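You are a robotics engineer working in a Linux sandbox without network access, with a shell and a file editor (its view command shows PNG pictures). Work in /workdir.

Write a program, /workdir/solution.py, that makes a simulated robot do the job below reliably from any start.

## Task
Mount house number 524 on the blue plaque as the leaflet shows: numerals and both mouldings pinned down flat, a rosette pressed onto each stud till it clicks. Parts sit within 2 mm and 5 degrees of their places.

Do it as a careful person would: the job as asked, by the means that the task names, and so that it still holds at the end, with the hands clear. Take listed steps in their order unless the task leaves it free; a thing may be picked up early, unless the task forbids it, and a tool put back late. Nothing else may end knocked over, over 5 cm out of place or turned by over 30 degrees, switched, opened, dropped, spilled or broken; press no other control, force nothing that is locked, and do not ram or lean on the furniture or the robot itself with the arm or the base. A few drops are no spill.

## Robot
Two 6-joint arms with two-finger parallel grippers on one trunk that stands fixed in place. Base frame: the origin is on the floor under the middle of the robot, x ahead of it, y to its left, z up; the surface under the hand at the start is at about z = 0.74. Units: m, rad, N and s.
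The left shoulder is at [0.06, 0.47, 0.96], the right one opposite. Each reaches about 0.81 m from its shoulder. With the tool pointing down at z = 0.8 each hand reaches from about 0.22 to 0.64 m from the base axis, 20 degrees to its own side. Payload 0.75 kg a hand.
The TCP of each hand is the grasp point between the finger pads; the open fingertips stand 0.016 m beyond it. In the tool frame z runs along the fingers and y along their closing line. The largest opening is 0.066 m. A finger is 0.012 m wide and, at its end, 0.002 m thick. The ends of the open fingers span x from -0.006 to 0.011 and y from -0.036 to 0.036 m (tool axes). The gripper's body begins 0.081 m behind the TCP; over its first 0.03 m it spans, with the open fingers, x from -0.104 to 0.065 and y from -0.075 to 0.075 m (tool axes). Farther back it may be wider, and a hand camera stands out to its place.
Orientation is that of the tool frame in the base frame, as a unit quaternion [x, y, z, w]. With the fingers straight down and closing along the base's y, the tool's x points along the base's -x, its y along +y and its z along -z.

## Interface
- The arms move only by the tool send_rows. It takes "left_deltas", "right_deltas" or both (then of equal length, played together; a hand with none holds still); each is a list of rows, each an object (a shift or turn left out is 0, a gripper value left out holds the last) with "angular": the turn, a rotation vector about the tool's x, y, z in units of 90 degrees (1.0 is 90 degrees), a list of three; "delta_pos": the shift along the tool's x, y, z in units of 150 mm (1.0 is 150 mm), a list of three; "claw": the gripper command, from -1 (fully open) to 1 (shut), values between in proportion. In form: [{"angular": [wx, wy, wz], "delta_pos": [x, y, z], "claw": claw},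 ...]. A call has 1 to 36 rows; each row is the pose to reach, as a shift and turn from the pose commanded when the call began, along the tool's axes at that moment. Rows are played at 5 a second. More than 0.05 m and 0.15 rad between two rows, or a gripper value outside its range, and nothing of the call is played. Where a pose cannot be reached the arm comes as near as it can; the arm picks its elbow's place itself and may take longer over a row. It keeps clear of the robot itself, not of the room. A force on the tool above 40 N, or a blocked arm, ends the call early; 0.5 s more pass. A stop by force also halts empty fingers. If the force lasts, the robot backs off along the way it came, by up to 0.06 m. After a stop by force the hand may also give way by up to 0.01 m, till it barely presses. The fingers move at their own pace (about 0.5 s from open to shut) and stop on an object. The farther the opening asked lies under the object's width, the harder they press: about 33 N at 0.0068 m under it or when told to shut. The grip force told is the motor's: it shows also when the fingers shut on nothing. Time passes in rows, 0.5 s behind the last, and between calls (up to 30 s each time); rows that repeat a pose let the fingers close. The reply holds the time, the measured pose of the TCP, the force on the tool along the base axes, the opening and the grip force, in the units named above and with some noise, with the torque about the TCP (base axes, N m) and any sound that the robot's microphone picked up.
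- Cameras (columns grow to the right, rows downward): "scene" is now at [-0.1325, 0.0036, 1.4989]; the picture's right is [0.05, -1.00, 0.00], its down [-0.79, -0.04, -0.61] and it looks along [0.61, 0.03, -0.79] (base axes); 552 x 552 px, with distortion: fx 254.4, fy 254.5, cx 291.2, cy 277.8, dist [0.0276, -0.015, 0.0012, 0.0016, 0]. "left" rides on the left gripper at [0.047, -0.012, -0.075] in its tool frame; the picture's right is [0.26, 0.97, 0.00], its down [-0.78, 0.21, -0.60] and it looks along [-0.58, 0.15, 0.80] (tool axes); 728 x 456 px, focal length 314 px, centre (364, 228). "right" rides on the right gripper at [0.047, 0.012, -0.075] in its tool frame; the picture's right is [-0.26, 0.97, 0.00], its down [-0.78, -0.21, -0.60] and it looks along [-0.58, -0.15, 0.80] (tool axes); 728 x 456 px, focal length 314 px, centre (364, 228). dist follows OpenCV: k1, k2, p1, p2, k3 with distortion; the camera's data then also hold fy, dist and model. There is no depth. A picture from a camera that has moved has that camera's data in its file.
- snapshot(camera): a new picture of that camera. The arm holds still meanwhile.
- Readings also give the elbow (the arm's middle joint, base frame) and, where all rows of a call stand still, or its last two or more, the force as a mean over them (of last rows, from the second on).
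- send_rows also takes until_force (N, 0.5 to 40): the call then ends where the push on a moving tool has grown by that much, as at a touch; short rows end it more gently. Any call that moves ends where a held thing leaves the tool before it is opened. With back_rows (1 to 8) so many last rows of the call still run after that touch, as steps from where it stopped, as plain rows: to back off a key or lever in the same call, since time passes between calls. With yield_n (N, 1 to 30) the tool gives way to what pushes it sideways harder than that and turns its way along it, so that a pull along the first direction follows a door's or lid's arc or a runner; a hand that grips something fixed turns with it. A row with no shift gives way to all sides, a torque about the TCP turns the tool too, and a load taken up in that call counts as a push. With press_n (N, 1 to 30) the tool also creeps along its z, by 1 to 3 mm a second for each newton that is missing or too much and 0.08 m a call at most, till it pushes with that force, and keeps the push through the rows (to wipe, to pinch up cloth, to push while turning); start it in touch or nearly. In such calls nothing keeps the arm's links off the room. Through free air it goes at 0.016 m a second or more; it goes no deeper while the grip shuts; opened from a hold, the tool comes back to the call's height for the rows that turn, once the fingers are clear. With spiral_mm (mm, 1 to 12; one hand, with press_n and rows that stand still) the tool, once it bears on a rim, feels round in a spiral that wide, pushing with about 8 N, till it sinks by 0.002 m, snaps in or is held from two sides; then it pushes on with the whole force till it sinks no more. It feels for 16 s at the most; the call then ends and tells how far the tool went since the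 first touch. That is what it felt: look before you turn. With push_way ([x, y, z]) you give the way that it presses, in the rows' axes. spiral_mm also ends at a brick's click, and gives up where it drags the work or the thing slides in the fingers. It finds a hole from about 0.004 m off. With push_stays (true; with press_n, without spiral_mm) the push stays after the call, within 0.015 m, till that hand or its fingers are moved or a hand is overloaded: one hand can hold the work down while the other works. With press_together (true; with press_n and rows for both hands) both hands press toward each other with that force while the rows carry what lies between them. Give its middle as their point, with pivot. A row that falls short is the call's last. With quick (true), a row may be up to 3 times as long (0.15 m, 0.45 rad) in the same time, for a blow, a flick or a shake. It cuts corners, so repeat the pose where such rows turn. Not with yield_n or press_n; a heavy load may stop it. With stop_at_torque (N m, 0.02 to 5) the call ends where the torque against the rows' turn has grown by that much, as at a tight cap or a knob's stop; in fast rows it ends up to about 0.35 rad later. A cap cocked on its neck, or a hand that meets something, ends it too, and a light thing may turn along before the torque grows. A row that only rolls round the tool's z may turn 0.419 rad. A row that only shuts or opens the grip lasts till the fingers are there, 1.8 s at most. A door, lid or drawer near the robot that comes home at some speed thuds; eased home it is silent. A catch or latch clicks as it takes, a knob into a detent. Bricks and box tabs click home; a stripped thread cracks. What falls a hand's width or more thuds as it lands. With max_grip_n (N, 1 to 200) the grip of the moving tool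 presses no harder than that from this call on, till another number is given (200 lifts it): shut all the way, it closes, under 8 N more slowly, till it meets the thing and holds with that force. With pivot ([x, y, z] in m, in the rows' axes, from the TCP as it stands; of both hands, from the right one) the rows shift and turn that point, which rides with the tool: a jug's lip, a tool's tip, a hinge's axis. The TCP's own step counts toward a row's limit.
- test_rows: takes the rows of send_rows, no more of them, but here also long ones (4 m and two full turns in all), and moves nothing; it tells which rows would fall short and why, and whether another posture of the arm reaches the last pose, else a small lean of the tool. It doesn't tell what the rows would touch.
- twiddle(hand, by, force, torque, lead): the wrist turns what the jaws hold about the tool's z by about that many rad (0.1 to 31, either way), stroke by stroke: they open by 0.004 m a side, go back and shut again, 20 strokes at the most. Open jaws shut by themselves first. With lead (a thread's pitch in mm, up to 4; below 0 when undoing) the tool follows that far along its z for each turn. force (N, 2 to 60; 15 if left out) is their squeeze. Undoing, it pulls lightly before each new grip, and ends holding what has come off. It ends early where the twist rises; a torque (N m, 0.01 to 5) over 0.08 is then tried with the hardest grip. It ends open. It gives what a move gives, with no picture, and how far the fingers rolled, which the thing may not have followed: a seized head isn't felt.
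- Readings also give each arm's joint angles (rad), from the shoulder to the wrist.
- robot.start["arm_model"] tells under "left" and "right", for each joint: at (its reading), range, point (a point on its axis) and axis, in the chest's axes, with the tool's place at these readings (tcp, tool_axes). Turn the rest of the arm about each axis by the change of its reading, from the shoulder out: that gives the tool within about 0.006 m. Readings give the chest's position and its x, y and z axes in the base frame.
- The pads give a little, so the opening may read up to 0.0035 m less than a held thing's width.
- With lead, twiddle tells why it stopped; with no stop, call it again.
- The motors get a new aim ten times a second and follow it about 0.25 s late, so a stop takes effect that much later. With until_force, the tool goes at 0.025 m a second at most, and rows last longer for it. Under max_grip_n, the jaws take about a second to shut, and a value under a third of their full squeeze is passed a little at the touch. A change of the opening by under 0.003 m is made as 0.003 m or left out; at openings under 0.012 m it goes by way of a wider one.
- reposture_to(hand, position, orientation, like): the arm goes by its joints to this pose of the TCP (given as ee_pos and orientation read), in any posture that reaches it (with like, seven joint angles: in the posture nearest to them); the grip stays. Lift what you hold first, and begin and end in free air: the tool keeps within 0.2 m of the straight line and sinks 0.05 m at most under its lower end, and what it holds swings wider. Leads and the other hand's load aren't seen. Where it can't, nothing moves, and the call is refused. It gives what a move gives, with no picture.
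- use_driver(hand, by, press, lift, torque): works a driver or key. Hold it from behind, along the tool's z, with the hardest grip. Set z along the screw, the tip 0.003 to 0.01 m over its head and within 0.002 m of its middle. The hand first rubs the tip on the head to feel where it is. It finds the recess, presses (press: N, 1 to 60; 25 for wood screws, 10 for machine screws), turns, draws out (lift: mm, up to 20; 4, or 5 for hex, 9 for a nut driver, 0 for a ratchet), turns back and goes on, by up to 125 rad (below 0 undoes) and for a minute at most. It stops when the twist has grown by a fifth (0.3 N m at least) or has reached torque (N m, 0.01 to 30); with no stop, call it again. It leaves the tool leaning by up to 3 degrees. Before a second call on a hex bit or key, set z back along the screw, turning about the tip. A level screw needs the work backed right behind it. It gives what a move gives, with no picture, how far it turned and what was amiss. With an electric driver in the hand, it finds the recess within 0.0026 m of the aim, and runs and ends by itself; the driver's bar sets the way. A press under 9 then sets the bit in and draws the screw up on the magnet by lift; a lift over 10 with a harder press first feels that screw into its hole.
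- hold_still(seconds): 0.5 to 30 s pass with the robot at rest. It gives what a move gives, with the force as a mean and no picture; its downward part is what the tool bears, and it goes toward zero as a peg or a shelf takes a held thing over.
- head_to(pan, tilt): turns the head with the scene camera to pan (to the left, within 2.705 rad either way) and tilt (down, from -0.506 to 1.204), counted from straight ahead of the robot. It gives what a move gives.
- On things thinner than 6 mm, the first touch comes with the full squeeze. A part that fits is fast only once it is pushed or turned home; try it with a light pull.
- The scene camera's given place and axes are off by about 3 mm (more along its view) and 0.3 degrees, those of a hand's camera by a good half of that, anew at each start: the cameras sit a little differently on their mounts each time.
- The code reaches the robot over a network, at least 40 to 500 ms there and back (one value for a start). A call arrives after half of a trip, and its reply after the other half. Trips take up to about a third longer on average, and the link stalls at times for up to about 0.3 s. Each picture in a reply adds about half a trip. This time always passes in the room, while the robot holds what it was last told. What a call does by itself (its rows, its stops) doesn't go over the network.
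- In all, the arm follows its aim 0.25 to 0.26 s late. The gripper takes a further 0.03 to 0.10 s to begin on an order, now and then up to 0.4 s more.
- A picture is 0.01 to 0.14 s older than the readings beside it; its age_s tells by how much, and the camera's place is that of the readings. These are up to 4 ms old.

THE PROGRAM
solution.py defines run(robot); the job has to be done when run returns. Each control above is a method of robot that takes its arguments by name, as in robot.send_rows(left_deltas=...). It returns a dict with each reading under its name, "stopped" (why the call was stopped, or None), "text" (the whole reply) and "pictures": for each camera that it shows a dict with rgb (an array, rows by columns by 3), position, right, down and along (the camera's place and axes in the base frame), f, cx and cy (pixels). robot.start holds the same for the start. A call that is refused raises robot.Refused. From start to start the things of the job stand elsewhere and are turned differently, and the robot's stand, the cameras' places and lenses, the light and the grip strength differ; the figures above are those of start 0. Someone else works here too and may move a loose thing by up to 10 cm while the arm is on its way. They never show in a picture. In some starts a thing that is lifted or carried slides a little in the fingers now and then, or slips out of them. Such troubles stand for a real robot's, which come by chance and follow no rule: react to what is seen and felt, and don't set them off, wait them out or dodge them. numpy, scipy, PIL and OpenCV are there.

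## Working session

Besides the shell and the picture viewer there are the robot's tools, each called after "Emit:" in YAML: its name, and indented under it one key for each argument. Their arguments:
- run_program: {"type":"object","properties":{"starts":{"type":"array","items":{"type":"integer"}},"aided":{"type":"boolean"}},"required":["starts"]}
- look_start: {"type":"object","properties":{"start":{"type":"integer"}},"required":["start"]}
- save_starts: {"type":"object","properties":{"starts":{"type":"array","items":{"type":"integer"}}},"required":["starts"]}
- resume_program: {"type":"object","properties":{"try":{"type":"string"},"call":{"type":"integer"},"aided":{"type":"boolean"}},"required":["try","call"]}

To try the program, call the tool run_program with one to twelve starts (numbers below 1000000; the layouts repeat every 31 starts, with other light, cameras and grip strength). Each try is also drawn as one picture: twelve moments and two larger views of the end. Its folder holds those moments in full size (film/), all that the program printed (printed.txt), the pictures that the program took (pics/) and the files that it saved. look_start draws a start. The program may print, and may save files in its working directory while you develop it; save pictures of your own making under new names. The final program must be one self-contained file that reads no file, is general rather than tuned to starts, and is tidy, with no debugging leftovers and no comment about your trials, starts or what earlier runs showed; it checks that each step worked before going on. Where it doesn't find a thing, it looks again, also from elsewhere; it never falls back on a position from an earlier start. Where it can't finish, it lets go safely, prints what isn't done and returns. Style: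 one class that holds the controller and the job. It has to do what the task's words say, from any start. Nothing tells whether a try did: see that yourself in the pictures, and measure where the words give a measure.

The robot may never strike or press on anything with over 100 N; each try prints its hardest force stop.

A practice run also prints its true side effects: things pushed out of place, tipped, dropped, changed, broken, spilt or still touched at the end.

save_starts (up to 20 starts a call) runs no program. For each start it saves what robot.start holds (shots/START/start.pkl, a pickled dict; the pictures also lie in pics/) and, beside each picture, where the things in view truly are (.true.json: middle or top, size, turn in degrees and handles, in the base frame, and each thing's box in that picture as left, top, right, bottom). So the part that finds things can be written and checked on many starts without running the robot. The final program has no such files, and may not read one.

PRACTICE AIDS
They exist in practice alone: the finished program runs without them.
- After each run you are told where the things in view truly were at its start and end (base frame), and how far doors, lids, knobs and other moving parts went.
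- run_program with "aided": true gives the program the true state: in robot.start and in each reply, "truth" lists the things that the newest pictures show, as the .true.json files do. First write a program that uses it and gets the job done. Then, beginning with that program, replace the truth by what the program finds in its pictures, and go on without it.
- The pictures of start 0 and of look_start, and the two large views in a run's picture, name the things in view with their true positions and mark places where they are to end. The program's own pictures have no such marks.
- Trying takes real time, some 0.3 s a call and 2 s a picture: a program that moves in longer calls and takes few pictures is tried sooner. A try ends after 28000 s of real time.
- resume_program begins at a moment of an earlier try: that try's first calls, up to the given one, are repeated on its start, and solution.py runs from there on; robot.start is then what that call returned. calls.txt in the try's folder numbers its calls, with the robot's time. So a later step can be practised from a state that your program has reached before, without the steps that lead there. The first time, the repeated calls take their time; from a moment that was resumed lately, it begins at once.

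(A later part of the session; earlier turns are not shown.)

```bash
cd /workdir; cat src/a_head.py src/b_arm.py
```

```text
"""Mounts house number 524 on the blue plaque: three numerals, two mouldings, four rosettes.

The arms read their own pose only roughly, so every reach ends on what the hand's camera sees. The plaque, whose
shape is known, also serves to learn each arm's errors. Where a place on it is out of easy reach, the plaque is first
drawn nearer by one of its studs.
"""
from types import SimpleNamespace

import cv2
import numpy as np
from scipy import fft, ndimage
from scipy.spatial.transform import Rotation

MM = 1e-3
DEG = np.pi / 180


def pose(position=(0, 0, 0), turn=(0, 0, 0)):
    """Rigid pose from a position and a rotation vector or matrix."""
    out = np.eye(4)
    turn = np.array(turn, float)
    out[:3, :3] = turn if turn.ndim == 2 else cv2.Rodrigues(turn)[0]
    out[:3, 3] = position
    return out


def flat(x, y, z, yaw):
    """Level pose, or an array of them."""
    x, y, z, yaw = np.broadcast_arrays(x, y, z, yaw)
    out = np.tile(np.eye(4), x.shape + (1, 1))
    out[..., 0, 0] = out[..., 1, 1] = np.cos(yaw)
    out[..., 1, 0], out[..., 0, 1] = np.sin(yaw), -np.sin(yaw)
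    out[..., :3, 3] = np.stack([x, y, z], -1)
    return out


def inverse(frame):
    return np.linalg.inv(frame)


def twist(frame):
    """Position and rotation vector of a pose, as six numbers."""
    return np.r_[frame[:3, 3], Rotation.from_matrix(frame[:3, :3]).as_rotvec()]


def adjoint(frame):
    """Turns a small motion given in a frame into the same motion given in its parent."""
    out = np.zeros((6, 6))
    out[:3, :3] = out[3:, 3:] = frame[:3, :3]
    out[:3, 3:] = np.cross(frame[:3, 3], frame[:3, :3].T).T
    return out


def doubt(millimetres, degrees, frame=np.eye(4)):
    """Covariance of a pose whose shifts and turns are unsure by so much along the axes of a frame."""
    sizes = np.r_[np.ones(3) * millimetres * MM, np.ones(3) * degrees * DEG]
    return adjoint(frame) @ np.diag(sizes ** 2) @ adjoint(frame).T


def nudged(frame, step):
    return frame @ pose(step[:3], step[3:])


def raised(frame, height):
    return pose((0, 0, height)) @ frame


def heading(frame):
    return np.arctan2(frame[..., 1, 0], frame[..., 0, 0])


def carry(frame, points):
    """Points given in a frame, or in each of an array of frames, as its parent sees them."""
    if np.ndim(points) == 1:
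        return frame[..., :3, :3] @ points + frame[..., :3, 3]
    return points @ np.swapaxes(frame[..., :3, :3], -1, -2) + frame[..., None, :3, 3]


def unit(vectors):
    return vectors / np.maximum(np.linalg.norm(vectors, axis=-1, keepdims=True), 1e-12)


def at_height(points, z):
    return np.c_[points, np.full(len(points), z)]


def wrap(angle):
    return (angle + np.pi) % (2 * np.pi) - np.pi


def circle(radius):
    angles = np.arange(0, 360, 15) * DEG
    return radius * np.c_[np.cos(angles), np.sin(angles)]


def rectangle(half_length, half_width):
    return np.array([(-1, -1), (1, -1), (1, 1), (-1, 1)]) * (half_length, half_width)


def lathed(*profile):
    """Points on a round body with the given radii and heights in millimetres."""
    return np.vstack([at_height(circle(radius), z) for radius, z in profile]) * MM


def whiteness(rgb):
    return np.log(rgb.min(-1) + 12)


def darkness(rgb):
    return -np.log(rgb.max(-1) + 12)


def goldness(rgb):
    return np.log((rgb[..., 0] + 12) / (rgb[..., 2] + 12))


def blueness(rgb):
    return -goldness(rgb)


def deep_blue(rgb):
    """Blueness that is blind to the other colours and closes over mounted parts."""
    return ndimage.grey_closing(np.clip(blueness(rgb), 0, 0.45), 7)


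def woodiness(rgb):
    """How much warmer a colour is than the table, which fills most of the picture. It closes over what lies in a tray."""
    gold = goldness(rgb)
    return ndimage.grey_closing(np.clip(gold - np.median(gold), 0.05, 0.35), 9)


def glare(rgb):
    return np.clip((rgb[..., 0] - 238) / 15, 0, 1)


def lustre(rgb, trust=1.0):
    """Goldness that is the same for all shades of the metal and does not fade in a highlight."""
    return np.minimum(goldness(rgb) + 0.6 * trust * glare(rgb), 0.95)


def sheen(rgb):
    """Lustre along lines, in which a highlight does not count if the ground at the line's outer end glares as well."""
    return lustre(rgb, 1 - glare(rgb[:, -6:]).max(1, keepdims=True))


def deep_gold(rgb):
    """Goldness that is blind to wood against the table."""
    return np.clip(goldness(rgb), 0.6, 1.1)


def steeliness(rgb):
    """How much the greys along lines stand out from the colour at each line's outer end."""
    return np.linalg.norm(np.log((rgb + 12) / (rgb[:, -1:] + 12)), axis=-1) * np.clip(2.5 - 10 * np.abs(goldness(rgb)), 0, 1)


def shape(cue, outline=None, thick=0.0, solid=None, lines=None, spacing=1.5 * MM, blur=1.0, border=5 * MM, colour=None):
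    """A thing as the cameras see it: an outline with a thickness, a convex solid or some straight edges.

    The cue falls across its edges; it is searched for by its colour.
    """
    return SimpleNamespace(cue=cue, colour=colour or cue, outline=outline, thick=thick, solid=solid, lines=lines,
                           spacing=spacing, blur=blur, border=border)


# The robot. Points of the hand are in the tool's frame.
JOINTS = [0, 1, 3, 4, 5, 6]
STIFFNESS = np.array([45, 160, 170, 115, 115, 115])
PLAY = np.array([1.0, 15.3, 7.0, 1.5, 3.8, 2.2]) * 1e-3
SLIGHT = np.array([0.4, 0.6, 0.8, 2.0, 1.5, 2.0]) * 1e-3
TOUCH = 12.0
FIRM = 29.0
FULL_OPEN = 0.066
TIP = np.array([2.3, 0, 16.5]) * MM
WRIST = np.array([0, 0, -0.2])
PALM = at_height(rectangle(0.085, 0.075) - (0.02, 0), -0.081)
BLADE = np.array([(7.5, 0.5, 17.5), (8, 2.5, 17.5), (-2.2, 0.5, 17.6), (-2.2, 2, 17.6), (-30, 8, -60), (-30, 27, -60),
                  (13.8, 17.2, -14), (16, 27, -40), (19, 6, -38), (18, 8, -60)]) * MM
BLADE_EDGES = np.array([[(12.72, 14.36, -8), (8.25, 2.83, 16)], [(6, 0.49, 17.47), (-1.49, 0.49, 17.61)],
                        [(-4.07, 0.98, 12), (-17.32, 4.6, -25)]]) * MM
KNUCKLE = np.array([(x, y, z) for x, z in ((14, -37), (21, -39), (25.5, -44), (25, -51), (19, -58), (15, -66), (0, -66))
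                    for y in (2.2 - 0.1 * z, 27)]) * MM
FINGER_BALLS = np.array([(2.5, 2, 14, 5.5), (1.5, 4, 6, 7.5), (0.5, 7, -4, 9.5), (-0.5, 10, -16, 14),
                         (-2, 14, -32, 19), (-5, 17, -55, 25)]) * MM
PALM_BALLS = np.array([(x, y, -115, 50) for x in (-65, -20, 25) for y in (-35, 35)] + [(47, 0, -80, 35), (0, 0, -190, 60)]) * MM
STAND_OFF = 0.07
FINGERS_DOWN = pose(turn=np.diag([-1.0, 1, -1]))


def pointing(point, yaw, lean=0.0):
    """Tool pose with the fingertips at a point, closing across the yaw and leaning along it."""
    return flat(*point, yaw) @ pose(turn=(0, -lean, 0)) @ FINGERS_DOWN @ pose(-TIP)


# The table, and the plaque in its own frame: x to the right along its face, y up towards the hanger.
TABLE = 0.74
TABLE_FREE = (0.2, 0.73)
TRAY_FLOOR = TABLE + 4 * MM
CRUISE = TABLE + 0.07
FACE = TABLE + 18.9 * MM
BOARD = np.array([(s * (189.6 - 25.9 * (i % 2)), s * 21.8 * (i - 3)) for s in (1, -1) for i in range(7)]) * MM
HANGER = np.array([0, 77, -17]) * MM
RIM = at_height(np.vstack([BOARD, [(0, 0.09)], [(x, y) for x in np.linspace(-0.16, 0.16, 11) for y in (-0.066, 0.066)]]), 0)
RINGS = at_height(np.array([(-100, 51), (100, 51), (-100, -51), (100, -51), (-66, 29.85), (-66, -26),
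                            (4, 29.7), (4, -26), (70.6, 29.85), (76.1, -26)]), 0.4) * MM
STUDS = at_height(rectangle(140, 46), 0) * MM
STUD_WIDTH = 8.4 * MM
DRAG_RADIUS = 0.175
PLAQUE = shape(blueness, BOARD, 18.4 * MM, spacing=4 * MM, blur=2.0, border=20 * MM, colour=deep_blue)
STUD = shape(goldness, solid=lathed((3.15, 5.5), (4.4, 3.3)), blur=2.0)
TRAYS = {"left": shape(woodiness, rectangle(0.115, 0.12), border=25 * MM),
         "right": shape(woodiness, rectangle(0.115, 0.14), border=25 * MM)}


# The parts. Each has its origin in the middle of its top. Their sides mirror what is round them, so a part may
# show with or without them: that is its other shape. Marks on its underside tell how a fallen part lies.
THICK = 10 * MM
LEANS = np.array([-24, -16, -8, 0, 8, 16, 24, 32, 40]) * DEG


def grips(width, middle, depth, yaws, side=(0, 0, 0), leans=LEANS):
    """Tool poses in a part's frame, each with the part's width, that close on it from one side.

    The fingertips go so deep beyond a middle; leaning ones do so with their lower corner.
    """
    slants = [pointing(np.array([2 * np.sin(lean), 0, 4.8 * abs(np.sin(lean)) - depth]) * MM, 0, lean) for lean in leans]
    return [(flat(*np.multiply(middle, MM), yaw * DEG) @ pose(turn=np.multiply(side, DEG)) @ slant, width * MM)
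            for yaw in yaws for slant in slants]


def make_part(usual_grips, other_grips, **traits):
    tools, widths = (np.array(column) for column in zip(*usual_grips, *other_grips))
    return SimpleNamespace(grips=tools, widths=widths, usual=np.arange(len(tools)) < len(usual_grips),
                           from_above=tools[:, 2, 2] < -0.7, **traits)


def numeral(waists, pins, corners):
    """A numeral from the widths and middles of two places to grip it, its pins and its outline."""
    outline = np.reshape(corners, (-1, 2)) * MM
    across = [grips(width, (x, y, -5), 3.2, (-90, 90), (0, side, 0)) for side in (0, 180) for width, x, y in waists]
    by_faces = [grips(9.6, (0, waists[0][2], -5), -13, (-90, 90), (side, 0, 0)) for side in (-90, 90)]
    return make_part(
        across[0], sum(across[1:] + by_faces, []), hand="left", margins=(20 * MM, 20 * MM),
        shape=shape(whiteness, outline), other_shape=shape(whiteness, outline, THICK), marks=[],
        body=np.vstack([at_height(outline, z) for z in (0, -THICK)]), pins=at_height(np.array(pins), -20) * MM,
        turns=np.zeros(1), rest=TABLE + 24.5 * MM, attitudes=[(0, 0, 0)],
        loose=((3, 1.5, 3), (1.5, 5, 2.5)), rocking=(3, 2, 1), entry=10 * MM, snaps=False)


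FIVE = numeral([(46, 0, -12), (38.5, 0, 26)], [(4, 29.85), (4, -26)], [
    (-21.2, -3.4), (-8.5, -5.6), (-6.4, -2.7), (-3.7, -1), (0.8, -0.6), (4.2, -2), (6.5, -4.9), (7.7, -9.1),
    (7.4, -13.7), (5.9, -17.3), (3.2, -19.7), (-0.3, -20.6), (-4.1, -20), (-6.9, -18.2), (-8.8, -15.1), (-9.5, -11.2),
    (-23.7, -11.2), (-22.8, -18.7), (-19.8, -25.3), (-14.4, -30.5), (-7.4, -33.3), (1.4, -34.1), (8.2, -33.2),
    (14.7, -30), (19.7, -24.7), (22.7, -18.4), (23.7, -11.2), (23, -3.4), (20.6, 2.9), (16.3, 8.1), (10.7, 11.1),
    (4.7, 12), (-0.5, 11.4), (-4.8, 9.6), (-7.4, 7.6), (-6.7, 17.4), (19.5, 17.5), (19.5, 34), (-18.8, 34.1)])
TWO = numeral([(46, 0, 12), (46, 0, -26)], [(4, 29.7), (4, -26)], [
    (23.6, -34.2), (23.6, -17.6), (-1.2, -17.6), (4, -13.4), (9.8, -8.7), (15.9, -3.1), (19.6, 1.7), (22.2, 7.1),
    (23.1, 13.7), (22.3, 20.3), (19.3, 26.5), (14.2, 31), (7.9, 33.5), (1.2, 34.2), (-6.2, 33.6), (-12.8, 31.3),
    (-18, 27.4), (-21.7, 21.6), (-23.3, 15.3), (-23.4, 9.1), (-8.5, 9.2), (-8.4, 13.5), (-7, 17), (-4.6, 19.4),
    (-0.9, 20.3), (2.9, 19.7), (5.3, 17.6), (6.7, 14.3), (5.9, 10.1), (3.3, 6.5), (-2.3, 0.8), (-9.6, -6), (-16.6, -13),
    (-20.4, -18), (-22.6, -22.4), (-23.5, -27.1), (-23.6, -34.2)])
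FOUR = numeral([(46, 0, -12.8), (30, 0.9, 21)], [(0.6, 29.85), (6.1, -26)], [
    (-11.7, 23.7), (-15.1, 13.5), (-19, 3.5), (-23.6, -5.9), (-23.5, -20.4), (1.8, -20.4), (1.8, -34.1), (16.3, -34.1),
    (16.3, -20.5), (23.6, -20.4), (23.5, -6.1), (16.3, -6), (16.3, 27.6), (9.8, 27.6), (8.1, 22), (5.2, 14.8),
    (1.8, 7.7), (1.7, -5.9), (-12.9, -6), (-6.3, 4), (-1.4, 13), (2.3, 21.2), (4.7, 27.9), (6.1, 34.1), (-9, 34)])
BAR = np.array([(x, side * y, z) for x in np.linspace(-115, 115, 11) for side in (1, -1)
                for y, z in ((4.3, 0), (5.35, -0.45), (5.8, -1.5), (5.8, -10))]) * MM
MOULDING = make_part(
    grips(11.2, (0, 0, -5), 3.2, (0, 180)),
    sum((grips(9.6 if side % 180 else 11.2, (x, 0, -5), 3.2, (0, 180), (side, 0, 0))
         for side in (0, 90, 180, 270) for x in (-40, 0, 40) if side or x), []),
    hand="right", margins=(25 * MM, 9 * MM),
    shape=shape(sheen, rectangle(0.115, 0.006), solid=BAR, blur=2.0, border=8 * MM, colour=deep_gold),
    other_shape=shape(sheen, solid=BAR[BAR[:, 2] > -2 * MM], blur=2.0),
    marks=[shape(steeliness, solid=lathed((2, -10), (2, -20)) + (x, 0, 0), spacing=1 * MM) for x in (-0.1, 0.1)],
    body=BAR, pins=np.array([(-100, 0, -20), (100, 0, -20)]) * MM, turns=np.array([0, np.pi]), rest=TABLE + 24.5 * MM,
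    attitudes=[(roll, 0, 0) for roll in (0, 90, 180, 270)],
    loose=((0.6, 0.5, 1), (0.3, 2, 0.4)), rocking=(0.3, 2, 1), entry=10 * MM, snaps=False)
BAR_ENDS = np.array([(115, 0, 0), (-115, 0, 0)]) * MM
NEAR_WALL = np.array([(x, y, z) for x in np.linspace(-240, 60, 6) for y in (6, 10) for z in (0, 25)]) * MM
CAP = lathed((9.9, -12), (9.9, -3.4), (8, -1.06), (4, -0.4), (0.1, 0))
ROSETTE = make_part(
    grips(19, (0, 0, -7), 4, range(0, 360, 30), leans=LEANS[3:]),
    sum((grips(19, (0, 0, -7), 4, range(0, 360, 30), (0, side, 0), LEANS[3:]) for side in (90, 180, 270)), []),
    hand="right", margins=(25 * MM, 15 * MM),
    shape=shape(goldness, circle(0.0105), solid=CAP, spacing=1 * MM, blur=1.5, colour=deep_gold), other_shape=None,
    marks=[shape(darkness, solid=lathed((4.9, -12)), spacing=1 * MM)],
    body=CAP, pins=np.array([(0, 0, -12)]) * MM, turns=np.arange(0, 360, 30) * DEG, rest=TABLE + 16 * MM,
    attitudes=[(0, 0, 0), (180, 0, 0)] + list(at_height(circle(90)[::2], 0)),
    loose=((2, 0.7, 2), (0.5, 3, 0.5)), rocking=(0.5, 0.5, 1), entry=5.5 * MM, snaps=True)

# The leaflet's steps, in its order: name, part, and its place on the plaque in millimetres.
STEPS = [("numeral 5", FIVE, (-70, 0, 10.9)), ("numeral 2", TWO, (0, 0, 10.9)), ("numeral 4", FOUR, (70, 0, 10.9)),
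         ("upper moulding", MOULDING, (0, 51, 10.9)), ("lower moulding", MOULDING, (0, -51, 10.9)),
         ("upper left rosette", ROSETTE, (-140, 46, 12)), ("upper right rosette", ROSETTE, (140, 46, 12)),
         ("lower left rosette", ROSETTE, (-140, -46, 12)), ("lower right rosette", ROSETTE, (140, -46, 12))]
FEELERS = np.array([(0, 0), (0, 0), (0, 0), (1.5, 0), (-1.5, 0), (0, 1.5), (0, -1.5), (3, 0), (-3, 0)]) * MM


class Mounter:
    """The controller and the job. A check that fails raises RuntimeError, and the step is begun anew."""

    def __init__(self, robot):
        self.robot = robot
        self.troubles = (RuntimeError, ValueError, cv2.error, robot.Refused)
        self.now = robot.start
        self.arms = {hand: self.describe_arm(hand) for hand in ("left", "right")}
        # Ten error terms for each arm, then the plaque's x, y and yaw, with their covariance.
        self.state = np.zeros(23)
        self.spread = np.diag(np.r_[[0.05] * 6, [0.03] * 4, [0.05] * 6, [0.03] * 4, 1, 1, 1] ** 2)
        self.steps = [SimpleNamespace(name=name, part=part, seat=pose(np.array(place) * MM), arm=self.arms[part.hand],
                                      delivered=False, done=False, found=None, last_seen=None, fallen=False, setbacks=0)
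                      for name, part, place in STEPS]
< truncated lines 313-327 >
...ts[1]
        arm.command = arm.at.copy()
        arm.mount = arm.told_mount = inverse(self.read_tool(arm)) @ self.told_camera(picture)
        return arm

    def partner(self, arm):
        return self.arms["right" if arm.hand == "left" else "left"]

    @staticmethod
    def forward(arm, q):
        """Tool pose and Jacobian for joint angles."""
        frame, axes, points = np.eye(4), np.empty((6, 3)), np.empty((6, 3))
        for i in range(6):
            axes[i], points[i] = frame[:3, :3] @ arm.axes[i], carry(frame, arm.points[i])
            joint = pose(turn=arm.axes[i] * (q[i] - arm.at[i]))
            joint[:3, 3] = arm.points[i] - joint[:3, :3] @ arm.points[i]
            frame = frame @ joint
        frame = frame @ arm.home
        return frame, np.vstack([np.cross(axes, frame[:3, 3] - points).T, axes.T])

    @staticmethod
    def pose_error(goal, frame):
        return np.r_[goal[:3, 3] - frame[:3, 3], twist(goal @ inverse(frame))[3:]]

    @staticmethod
    def rough_joints(arm, tools):
        """Joint angles for tool poses in closed form, with the elbow up and the wrist bent forwards."""
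        wrist = carry(tools, WRIST) - arm.shoulder
        reach, azimuth = np.linalg.norm(wrist, axis=-1), np.arctan2(wrist[..., 1], wrist[..., 0])
        rise, fold = np.arcsin(wrist[..., 2] / reach), np.arccos(np.minimum(reach / 0.606, 1))
        dip = Rotation.from_rotvec(np.outer(fold - rise, (0, 1, 0))).as_matrix().reshape(*np.shape(rise), 3, 3)
        turn = np.swapaxes(flat(0, 0, 0, azimuth)[..., :3, :3] @ dip, -1, -2) @ tools[..., :3, :3]
        side = np.sign(arm.axes[0, 2])
        return np.stack([side * azimuth, 1.373 - rise - fold, 2 * fold + 0.198,
                         side * np.arctan2(turn[..., 1, 2], -turn[..., 2, 2]), np.arccos(np.clip(turn[..., 0, 2], -1, 1)),
                         side * np.arctan2(turn[..., 0, 1], -turn[..., 0, 0])], -1)

    def solve(self, arm, goal, q):
        """Joint angles near q that put the tool at the goal, or None."""
        q = np.array(q, float)
        for _ in range(40):
            frame, jacobian = self.forward(arm, q)
            error = self.pose_error(goal, frame)
            if np.abs(error).max() < 1e-6:
                return q
            step = np.linalg.solve(jacobian.T @ jacobian + 1e-6 * np.eye(6), jacobian.T @ error)
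            q += step * min(1, 0.4 / np.abs(step).max())
        return None

    def bend(self, arm, q, state=None):
        """How far the true joint angles lie from the ones that are read: offsets, and sag under gravity."""
        terms = (self.state if state is None else state)[arm.slot]
        frame, jacobian = self.forward(arm, q)
        lever = jacobian[2] - 0.12 * np.cross(jacobian[3:].T, frame[:3, 2])[:, 2]
        return terms[:6] + np.r_[0, terms[6:], 0] * lever

    def true_tool(self, arm, q=None, state=None):
        q = self.joints(arm) if q is None else q
        return self.forward(arm, q + self.bend(arm, q, state))[0]

    def read_tool(self, arm):
        turn = Rotation.from_quat(self.now[arm.hand + "_orientation"]).as_matrix()
        return pose(self.now[arm.hand + "_ee_pos"], turn)

    def joints(self, arm):
        """The joint readings, sharpened by the finer reading of the tool's place."""
        q = np.array(self.now[arm.hand + "_joint angles"])[JOINTS]
        frame, jacobian = self.forward(arm, q)
        weighted = jacobian.T / np.r_[[1e-4] * 3, [8e-4] * 3] ** 2
        miss = self.pose_error(self.read_tool(arm), frame)
        return q + np.linalg.solve(weighted @ jacobian + np.eye(6) / 6e-4 ** 2, weighted @ miss)

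    def gap(self, arm):
        return self.now[arm.hand + "_finger_gap"]

    def push(self, arm):
        return self.now[arm.hand + "_contact_force"][2]

    @staticmethod
    def distance(arm, frames):
        """How far from an arm's shoulder poses lie over the table."""
        return np.linalg.norm(frames[..., :2, 3] - arm.shoulder[:2], axis=-1)

    def posture(self, arm, goal, near=None):
        """Joint readings at which the tool is truly at the goal, or None if that is out of reach."""
        if not 0.2 < np.linalg.norm(carry(goal, WRIST) - arm.shoulder) < 0.602:
            return None
        q = self.solve(arm, goal, self.rough_joints(arm, goal) if near is None else near + self.bend(arm, near))
        if q is None:
            return None
        q -= self.bend(arm, q - self.bend(arm, q))
        if near is None:
            q[5] = wrap(q[5])
        inside = np.all(q > arm.limits[:, 0] + 0.03) and np.all(q < arm.limits[:, 1] - 0.03)
        return q if inside and q[2] > 0.15 else None

    @staticmethod
    def strain(arm, tools):
        """How awkward tool poses are for an arm: near 0 is easy, infinite is not to be tried."""
        wrist = carry(tools, WRIST) - arm.shoulder
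        reach, ahead = np.linalg.norm(wrist, axis=-1), wrist[..., 0] + arm.shoulder[0]
        azimuth = np.arctan2(wrist[..., 1], wrist[..., 0])
        across, roll = -azimuth * np.sign(arm.shoulder[1]), np.abs(wrap(azimuth - heading(tools) + np.pi))
        lean = np.arccos(np.clip(-tools[..., 2, 2], -1, 1))
        palm, off_base = carry(tools, PALM), tools[..., 0, 3] - 0.035 * np.abs(tools[..., 0, 1]) - TABLE_FREE[0]
        excess = ((reach - 0.55) / 0.035, (0.43 - reach) / 0.06, (0.26 - ahead) / 0.04, (across - 1.17) / 0.06,
                  lean / 0.35, roll / 5, (palm[..., 0].max(-1) - TABLE_FREE[1]) / 0.02, (0.03 - off_base) / 0.02)
        allowed = (reach < 0.587) & (ahead > 0.2) & (roll < 2.75) & (off_base > 0.005) & (palm[..., 2].min(-1) > TABLE + 0.035)
        return np.where(allowed, sum(np.maximum(each, 0) ** 2 for each in excess), np.inf)

    def strain_aloft(self, arm, tools):
        """The same for poses in free air, in which the tool may point any way."""
        wrist = carry(tools, WRIST)
        forearm_roll, bend, roll = np.abs(np.moveaxis(self.rough_joints(arm, tools)[..., 3:], -1, 0))
        reach = np.linalg.norm(wrist - arm.shoulder, axis=-1)
        excess = ((reach - 0.52) / 0.03, (0.42 - reach) / 0.06, (0.28 - wrist[..., 0]) / 0.04,
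                  (0.9 - bend) / 0.25, (bend - 1.6) / 0.25, forearm_roll / 1.3, roll / 2.5)
        allowed = ((reach < 0.57) & (wrist[..., 0] > 0.23) & (wrist[..., 1] * np.sign(arm.shoulder[1]) > 0.02)
                   & (forearm_roll < 2.4) & (roll < 2.7) & (carry(tools, PALM_BALLS[:, :3])[..., 2].min(-1) > TABLE + 0.12))
        return np.where(allowed, sum(np.maximum(each, 0) ** 2 for each in excess), np.inf)

    # ------------------------------------------------------------------ motion

    def droop(self, arm, q):
        """The middle of the band in which friction holds each joint, as reading less command."""
        return arm.bias - np.array([0, 0.041, 0.029, 0, 0, 0]) * self.forward(arm, q)[1][2]

    def rows_needed(self, arm, start, end):
        step = self.pose_error(self.forward(arm, end)[0], self.forward(arm, start)[0])
        return 1 + int(max(np.linalg.norm(step[:3]) / 0.04, np.linalg.norm(step[3:]) / 0.13))

    def send(self, arm, commands, opening=None):
        """Plays joint commands as rows, with more rows put in where a step is too long for one."""
        arm.parked = False
        legs = zip([arm.command, *commands[:-1]], commands)
        commands = [q for start, end in legs for q in np.linspace(start, end, self.rows_needed(arm, start, end) + 1)[1:]]
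        for first in range(0, len(commands), 26):
            origin, rows = inverse(self.forward(arm, arm.command)[0]), []
            for q in commands[first:first + 26]:
                step = twist(origin @ self.forward(arm, q)[0])
                rows.append({"delta_pos": (step[:3] / 0.15).tolist(), "angular": (step[3:] / (np.pi / 2)).tolist()})
                if opening is not None:
                    rows[-1]["claw"] = float(np.clip(1 - 2 * opening / FULL_OPEN, -1, 1))
            self.now = self.robot.send_rows(**{arm.hand + "_deltas": rows})
            arm.command = np.array(q)
            heard = " ".join(line for line in self.now["text"].splitlines() if line.startswith("heard"))
            self.snapped = (self.snapped or "snap" in heard) and "pop" not in heard
            if self.now["stopped"] or "out of reach" in self.now["text"]:
                arm.command, arm.in_step = self.joints(arm), False
                raise RuntimeError(self.now["stopped"] or "a row was out of reach")

    def get_in_step(self, arm):
        """Gives the arm an absolute command, from which its rows can count again."""
        q = self.joints(arm)
        arm.command, arm.in_step = q - self.droop(arm, q), True
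        frame = self.forward(arm, arm.command)[0]
        self.now = self.robot.reposture_to(
            hand=arm.hand, position=frame[:3, 3].tolist(), orientation=Rotation.from_matrix(frame[:3, :3]).as_quat().tolist(),
            like=list(self.now[arm.hand + "_joint angles"]))

    def follow(self, arm, path, ease=False, learn=False, opening=None, force=0.0):
        """Leads the joints along a path, each command ahead by the joint's play, and learns that play from where they stop.

        With a force, the soft joints are also strained so that the tool bears straight down.
        """
        start = last = self.joints(arm)
        way, commands = np.zeros(6), []
        if ease:
            way = np.sign(path[-1] - start) * (np.abs(path[-1] - start) > SLIGHT)
            commands.append((arm.command + start - self.droop(arm, start) + way * arm.play) / 2)
        for q in path:
            going = np.abs(q - last) > SLIGHT
            way, last = np.where(going, np.sign(q - last), way), np.where(going, q, last)
            commands.append(q - self.droop(arm, q) + way * arm.play)
        strain = force * self.forward(arm, start)[1][2] / STIFFNESS
        if force:
            commands.insert(0, (arm.command + commands[0] + strain) / 2)
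        self.send(arm, np.array(commands + commands[-1:]) - strain, opening)
        if learn:
            miss = np.clip(path[-1] - self.joints(arm), -0.008, 0.008) * np.abs(way)
            arm.bias -= 0.15 * miss
            arm.play = np.maximum(arm.play + 0.06 * way * miss, 0)

    def route(self, arm, q, goal, stride):
        """Joint angles that take the wrist straight to a goal and turn the tool about the upright, so that a load stays level."""
        end = self.posture(arm, goal)
        if end is None:
            raise RuntimeError("out of reach")
        start = self.true_tool(arm, q)
        by_joints = np.sign(arm.axes[0, 2]) * ((end - q)[0] - (end - q)[5])
        swing = by_joints + wrap(heading(goal) - heading(start) - by_joints)
        rest = twist(inverse(start) @ flat(0, 0, 0, -swing) @ goal)[3:]
        wrist = carry(start, WRIST)
        shift = carry(goal, WRIST) - wrist
        length = max(np.linalg.norm(shift), np.linalg.norm(goal[:3, 3] - start[:3, 3]))
        count = int(np.ceil(max(length / stride, np.hypot(swing, np.linalg.norm(rest)) / 0.1, 1)))
        path = []
        for share in np.arange(1, count + 1) / count:
            frame = flat(0, 0, 0, share * swing) @ start @ pose(turn=share * rest)
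            frame[:3, 3] += wrist + share * shift - carry(frame, WRIST)
            frame[2, 3] = start[2, 3] + share * (goal[2, 3] - start[2, 3])
            path.append(self.posture(arm, frame, path[-1] if path else q))
            if path[-1] is None:
                count = int(np.ceil(max(np.abs(end - q).sum() / 0.08, count)))
                return list(np.linspace(q, end, count + 1)[1:])
        return path

    def move(self, arm, *goals, stride=0.025, **manner):
        """Takes the tool through true poses."""
        path = [self.joints(arm)]
        for goal in goals:
            path += self.route(arm, path[-1], goal, stride)
        self.follow(arm, path[1:], **manner)

    def creep(self, arm, goal, learn=True):
        """A short, slow move, which the sticky joints follow best."""
        self.move(arm, goal, stride=2.5 * MM, ease=True, learn=learn)

    def sink_to(self, arm, goal):
        """Where friction has stopped the tool above a pose, asks the joints for more than is missing."""
        if self.true_tool(arm)[2, 3] > goal[2, 3] + 1.5 * MM and self.push(arm) < TOUCH:
            q = self.joints(arm)
            self.follow(arm, [q + 1.6 * (self.route(arm, q, goal, 1.0)[-1] - q)], ease=True)

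    def relax(self, arm):
        """Takes the tension out of the arm where it stands."""
        self.follow(arm, [self.joints(arm)])

    def set_fingers(self, arm, opening):
        self.send(arm, [arm.command] * 4, opening)

    @staticmethod
    def tip_height(tool):
        return carry(tool, TIP)[2]

    def glide(self, arm, goal, stride=0.06, **manner):
        """Takes the tool to a true pose in free air, with each joint going its shortest way in steps of so many radians."""
        start, end = self.joints(arm), self.posture(arm, goal)
        if end is None:
            raise RuntimeError("out of reach")
        self.follow(arm, list(np.linspace(start, end, 2 + int(np.abs(end - start).max() / stride))[1:]), **manner)

    def rise(self, arm):
        """Lifts the hand straight up to cruising height, slowly at first. From beside the other hand, it backs away instead."""
        here = self.true_tool(arm)
        missing = CRUISE - self.tip_height(here)
        if arm.aloft:
            if np.linalg.norm((here - self.true_tool(self.partner(arm)))[:3, 3]) < 0.14:
                self.glide(arm, here @ pose((0, 0, -STAND_OFF)), 0.02, ease=True)
            self.glide(arm, self.parking(arm))
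            arm.aloft = False
        elif missing > 0.012:
            start = self.joints(arm)
            try:
                path = self.route(arm, start, raised(here, min(missing, 0.018)), 0.004)
                path += self.route(arm, path[-1], raised(here, missing), 0.015)
            except RuntimeError:
                path = list(np.linspace(start, start - [0, missing / 0.5, 0, 0, 0, 0], 8)[1:])
            self.follow(arm, path, ease=True)
        q = self.joints(arm)
        if not arm.in_step or np.any(np.abs(q - arm.command - self.droop(arm, q)) > arm.play + 0.025):
            self.get_in_step(arm)

    def travel(self, arm, goal):
        """Goes to a pose at cruising height or above, with the other arm out of the way."""
        self.park(self.partner(arm))
        self.fly(arm, goal)

    def fly(self, arm, goal):
        self.rise(arm)
        above = raised(goal, max(CRUISE - self.tip_height(goal), 0))
        self.move(arm, above, opening=None if arm.load else FULL_OPEN)
        if above[2, 3] > goal[2, 3] + 2 * MM:
            self.move(arm, goal, stride=0.006, ease=True, learn=True)

    @staticmethod
    def parking(arm):
        return pointing((0.38, 1.15 * arm.shoulder[1], TABLE + (0.11 if arm.load else 0.17)), 0)

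    def park(self, arm):
        if not arm.parked:
            self.fly(arm, self.parking(arm))
            arm.parked = True
```

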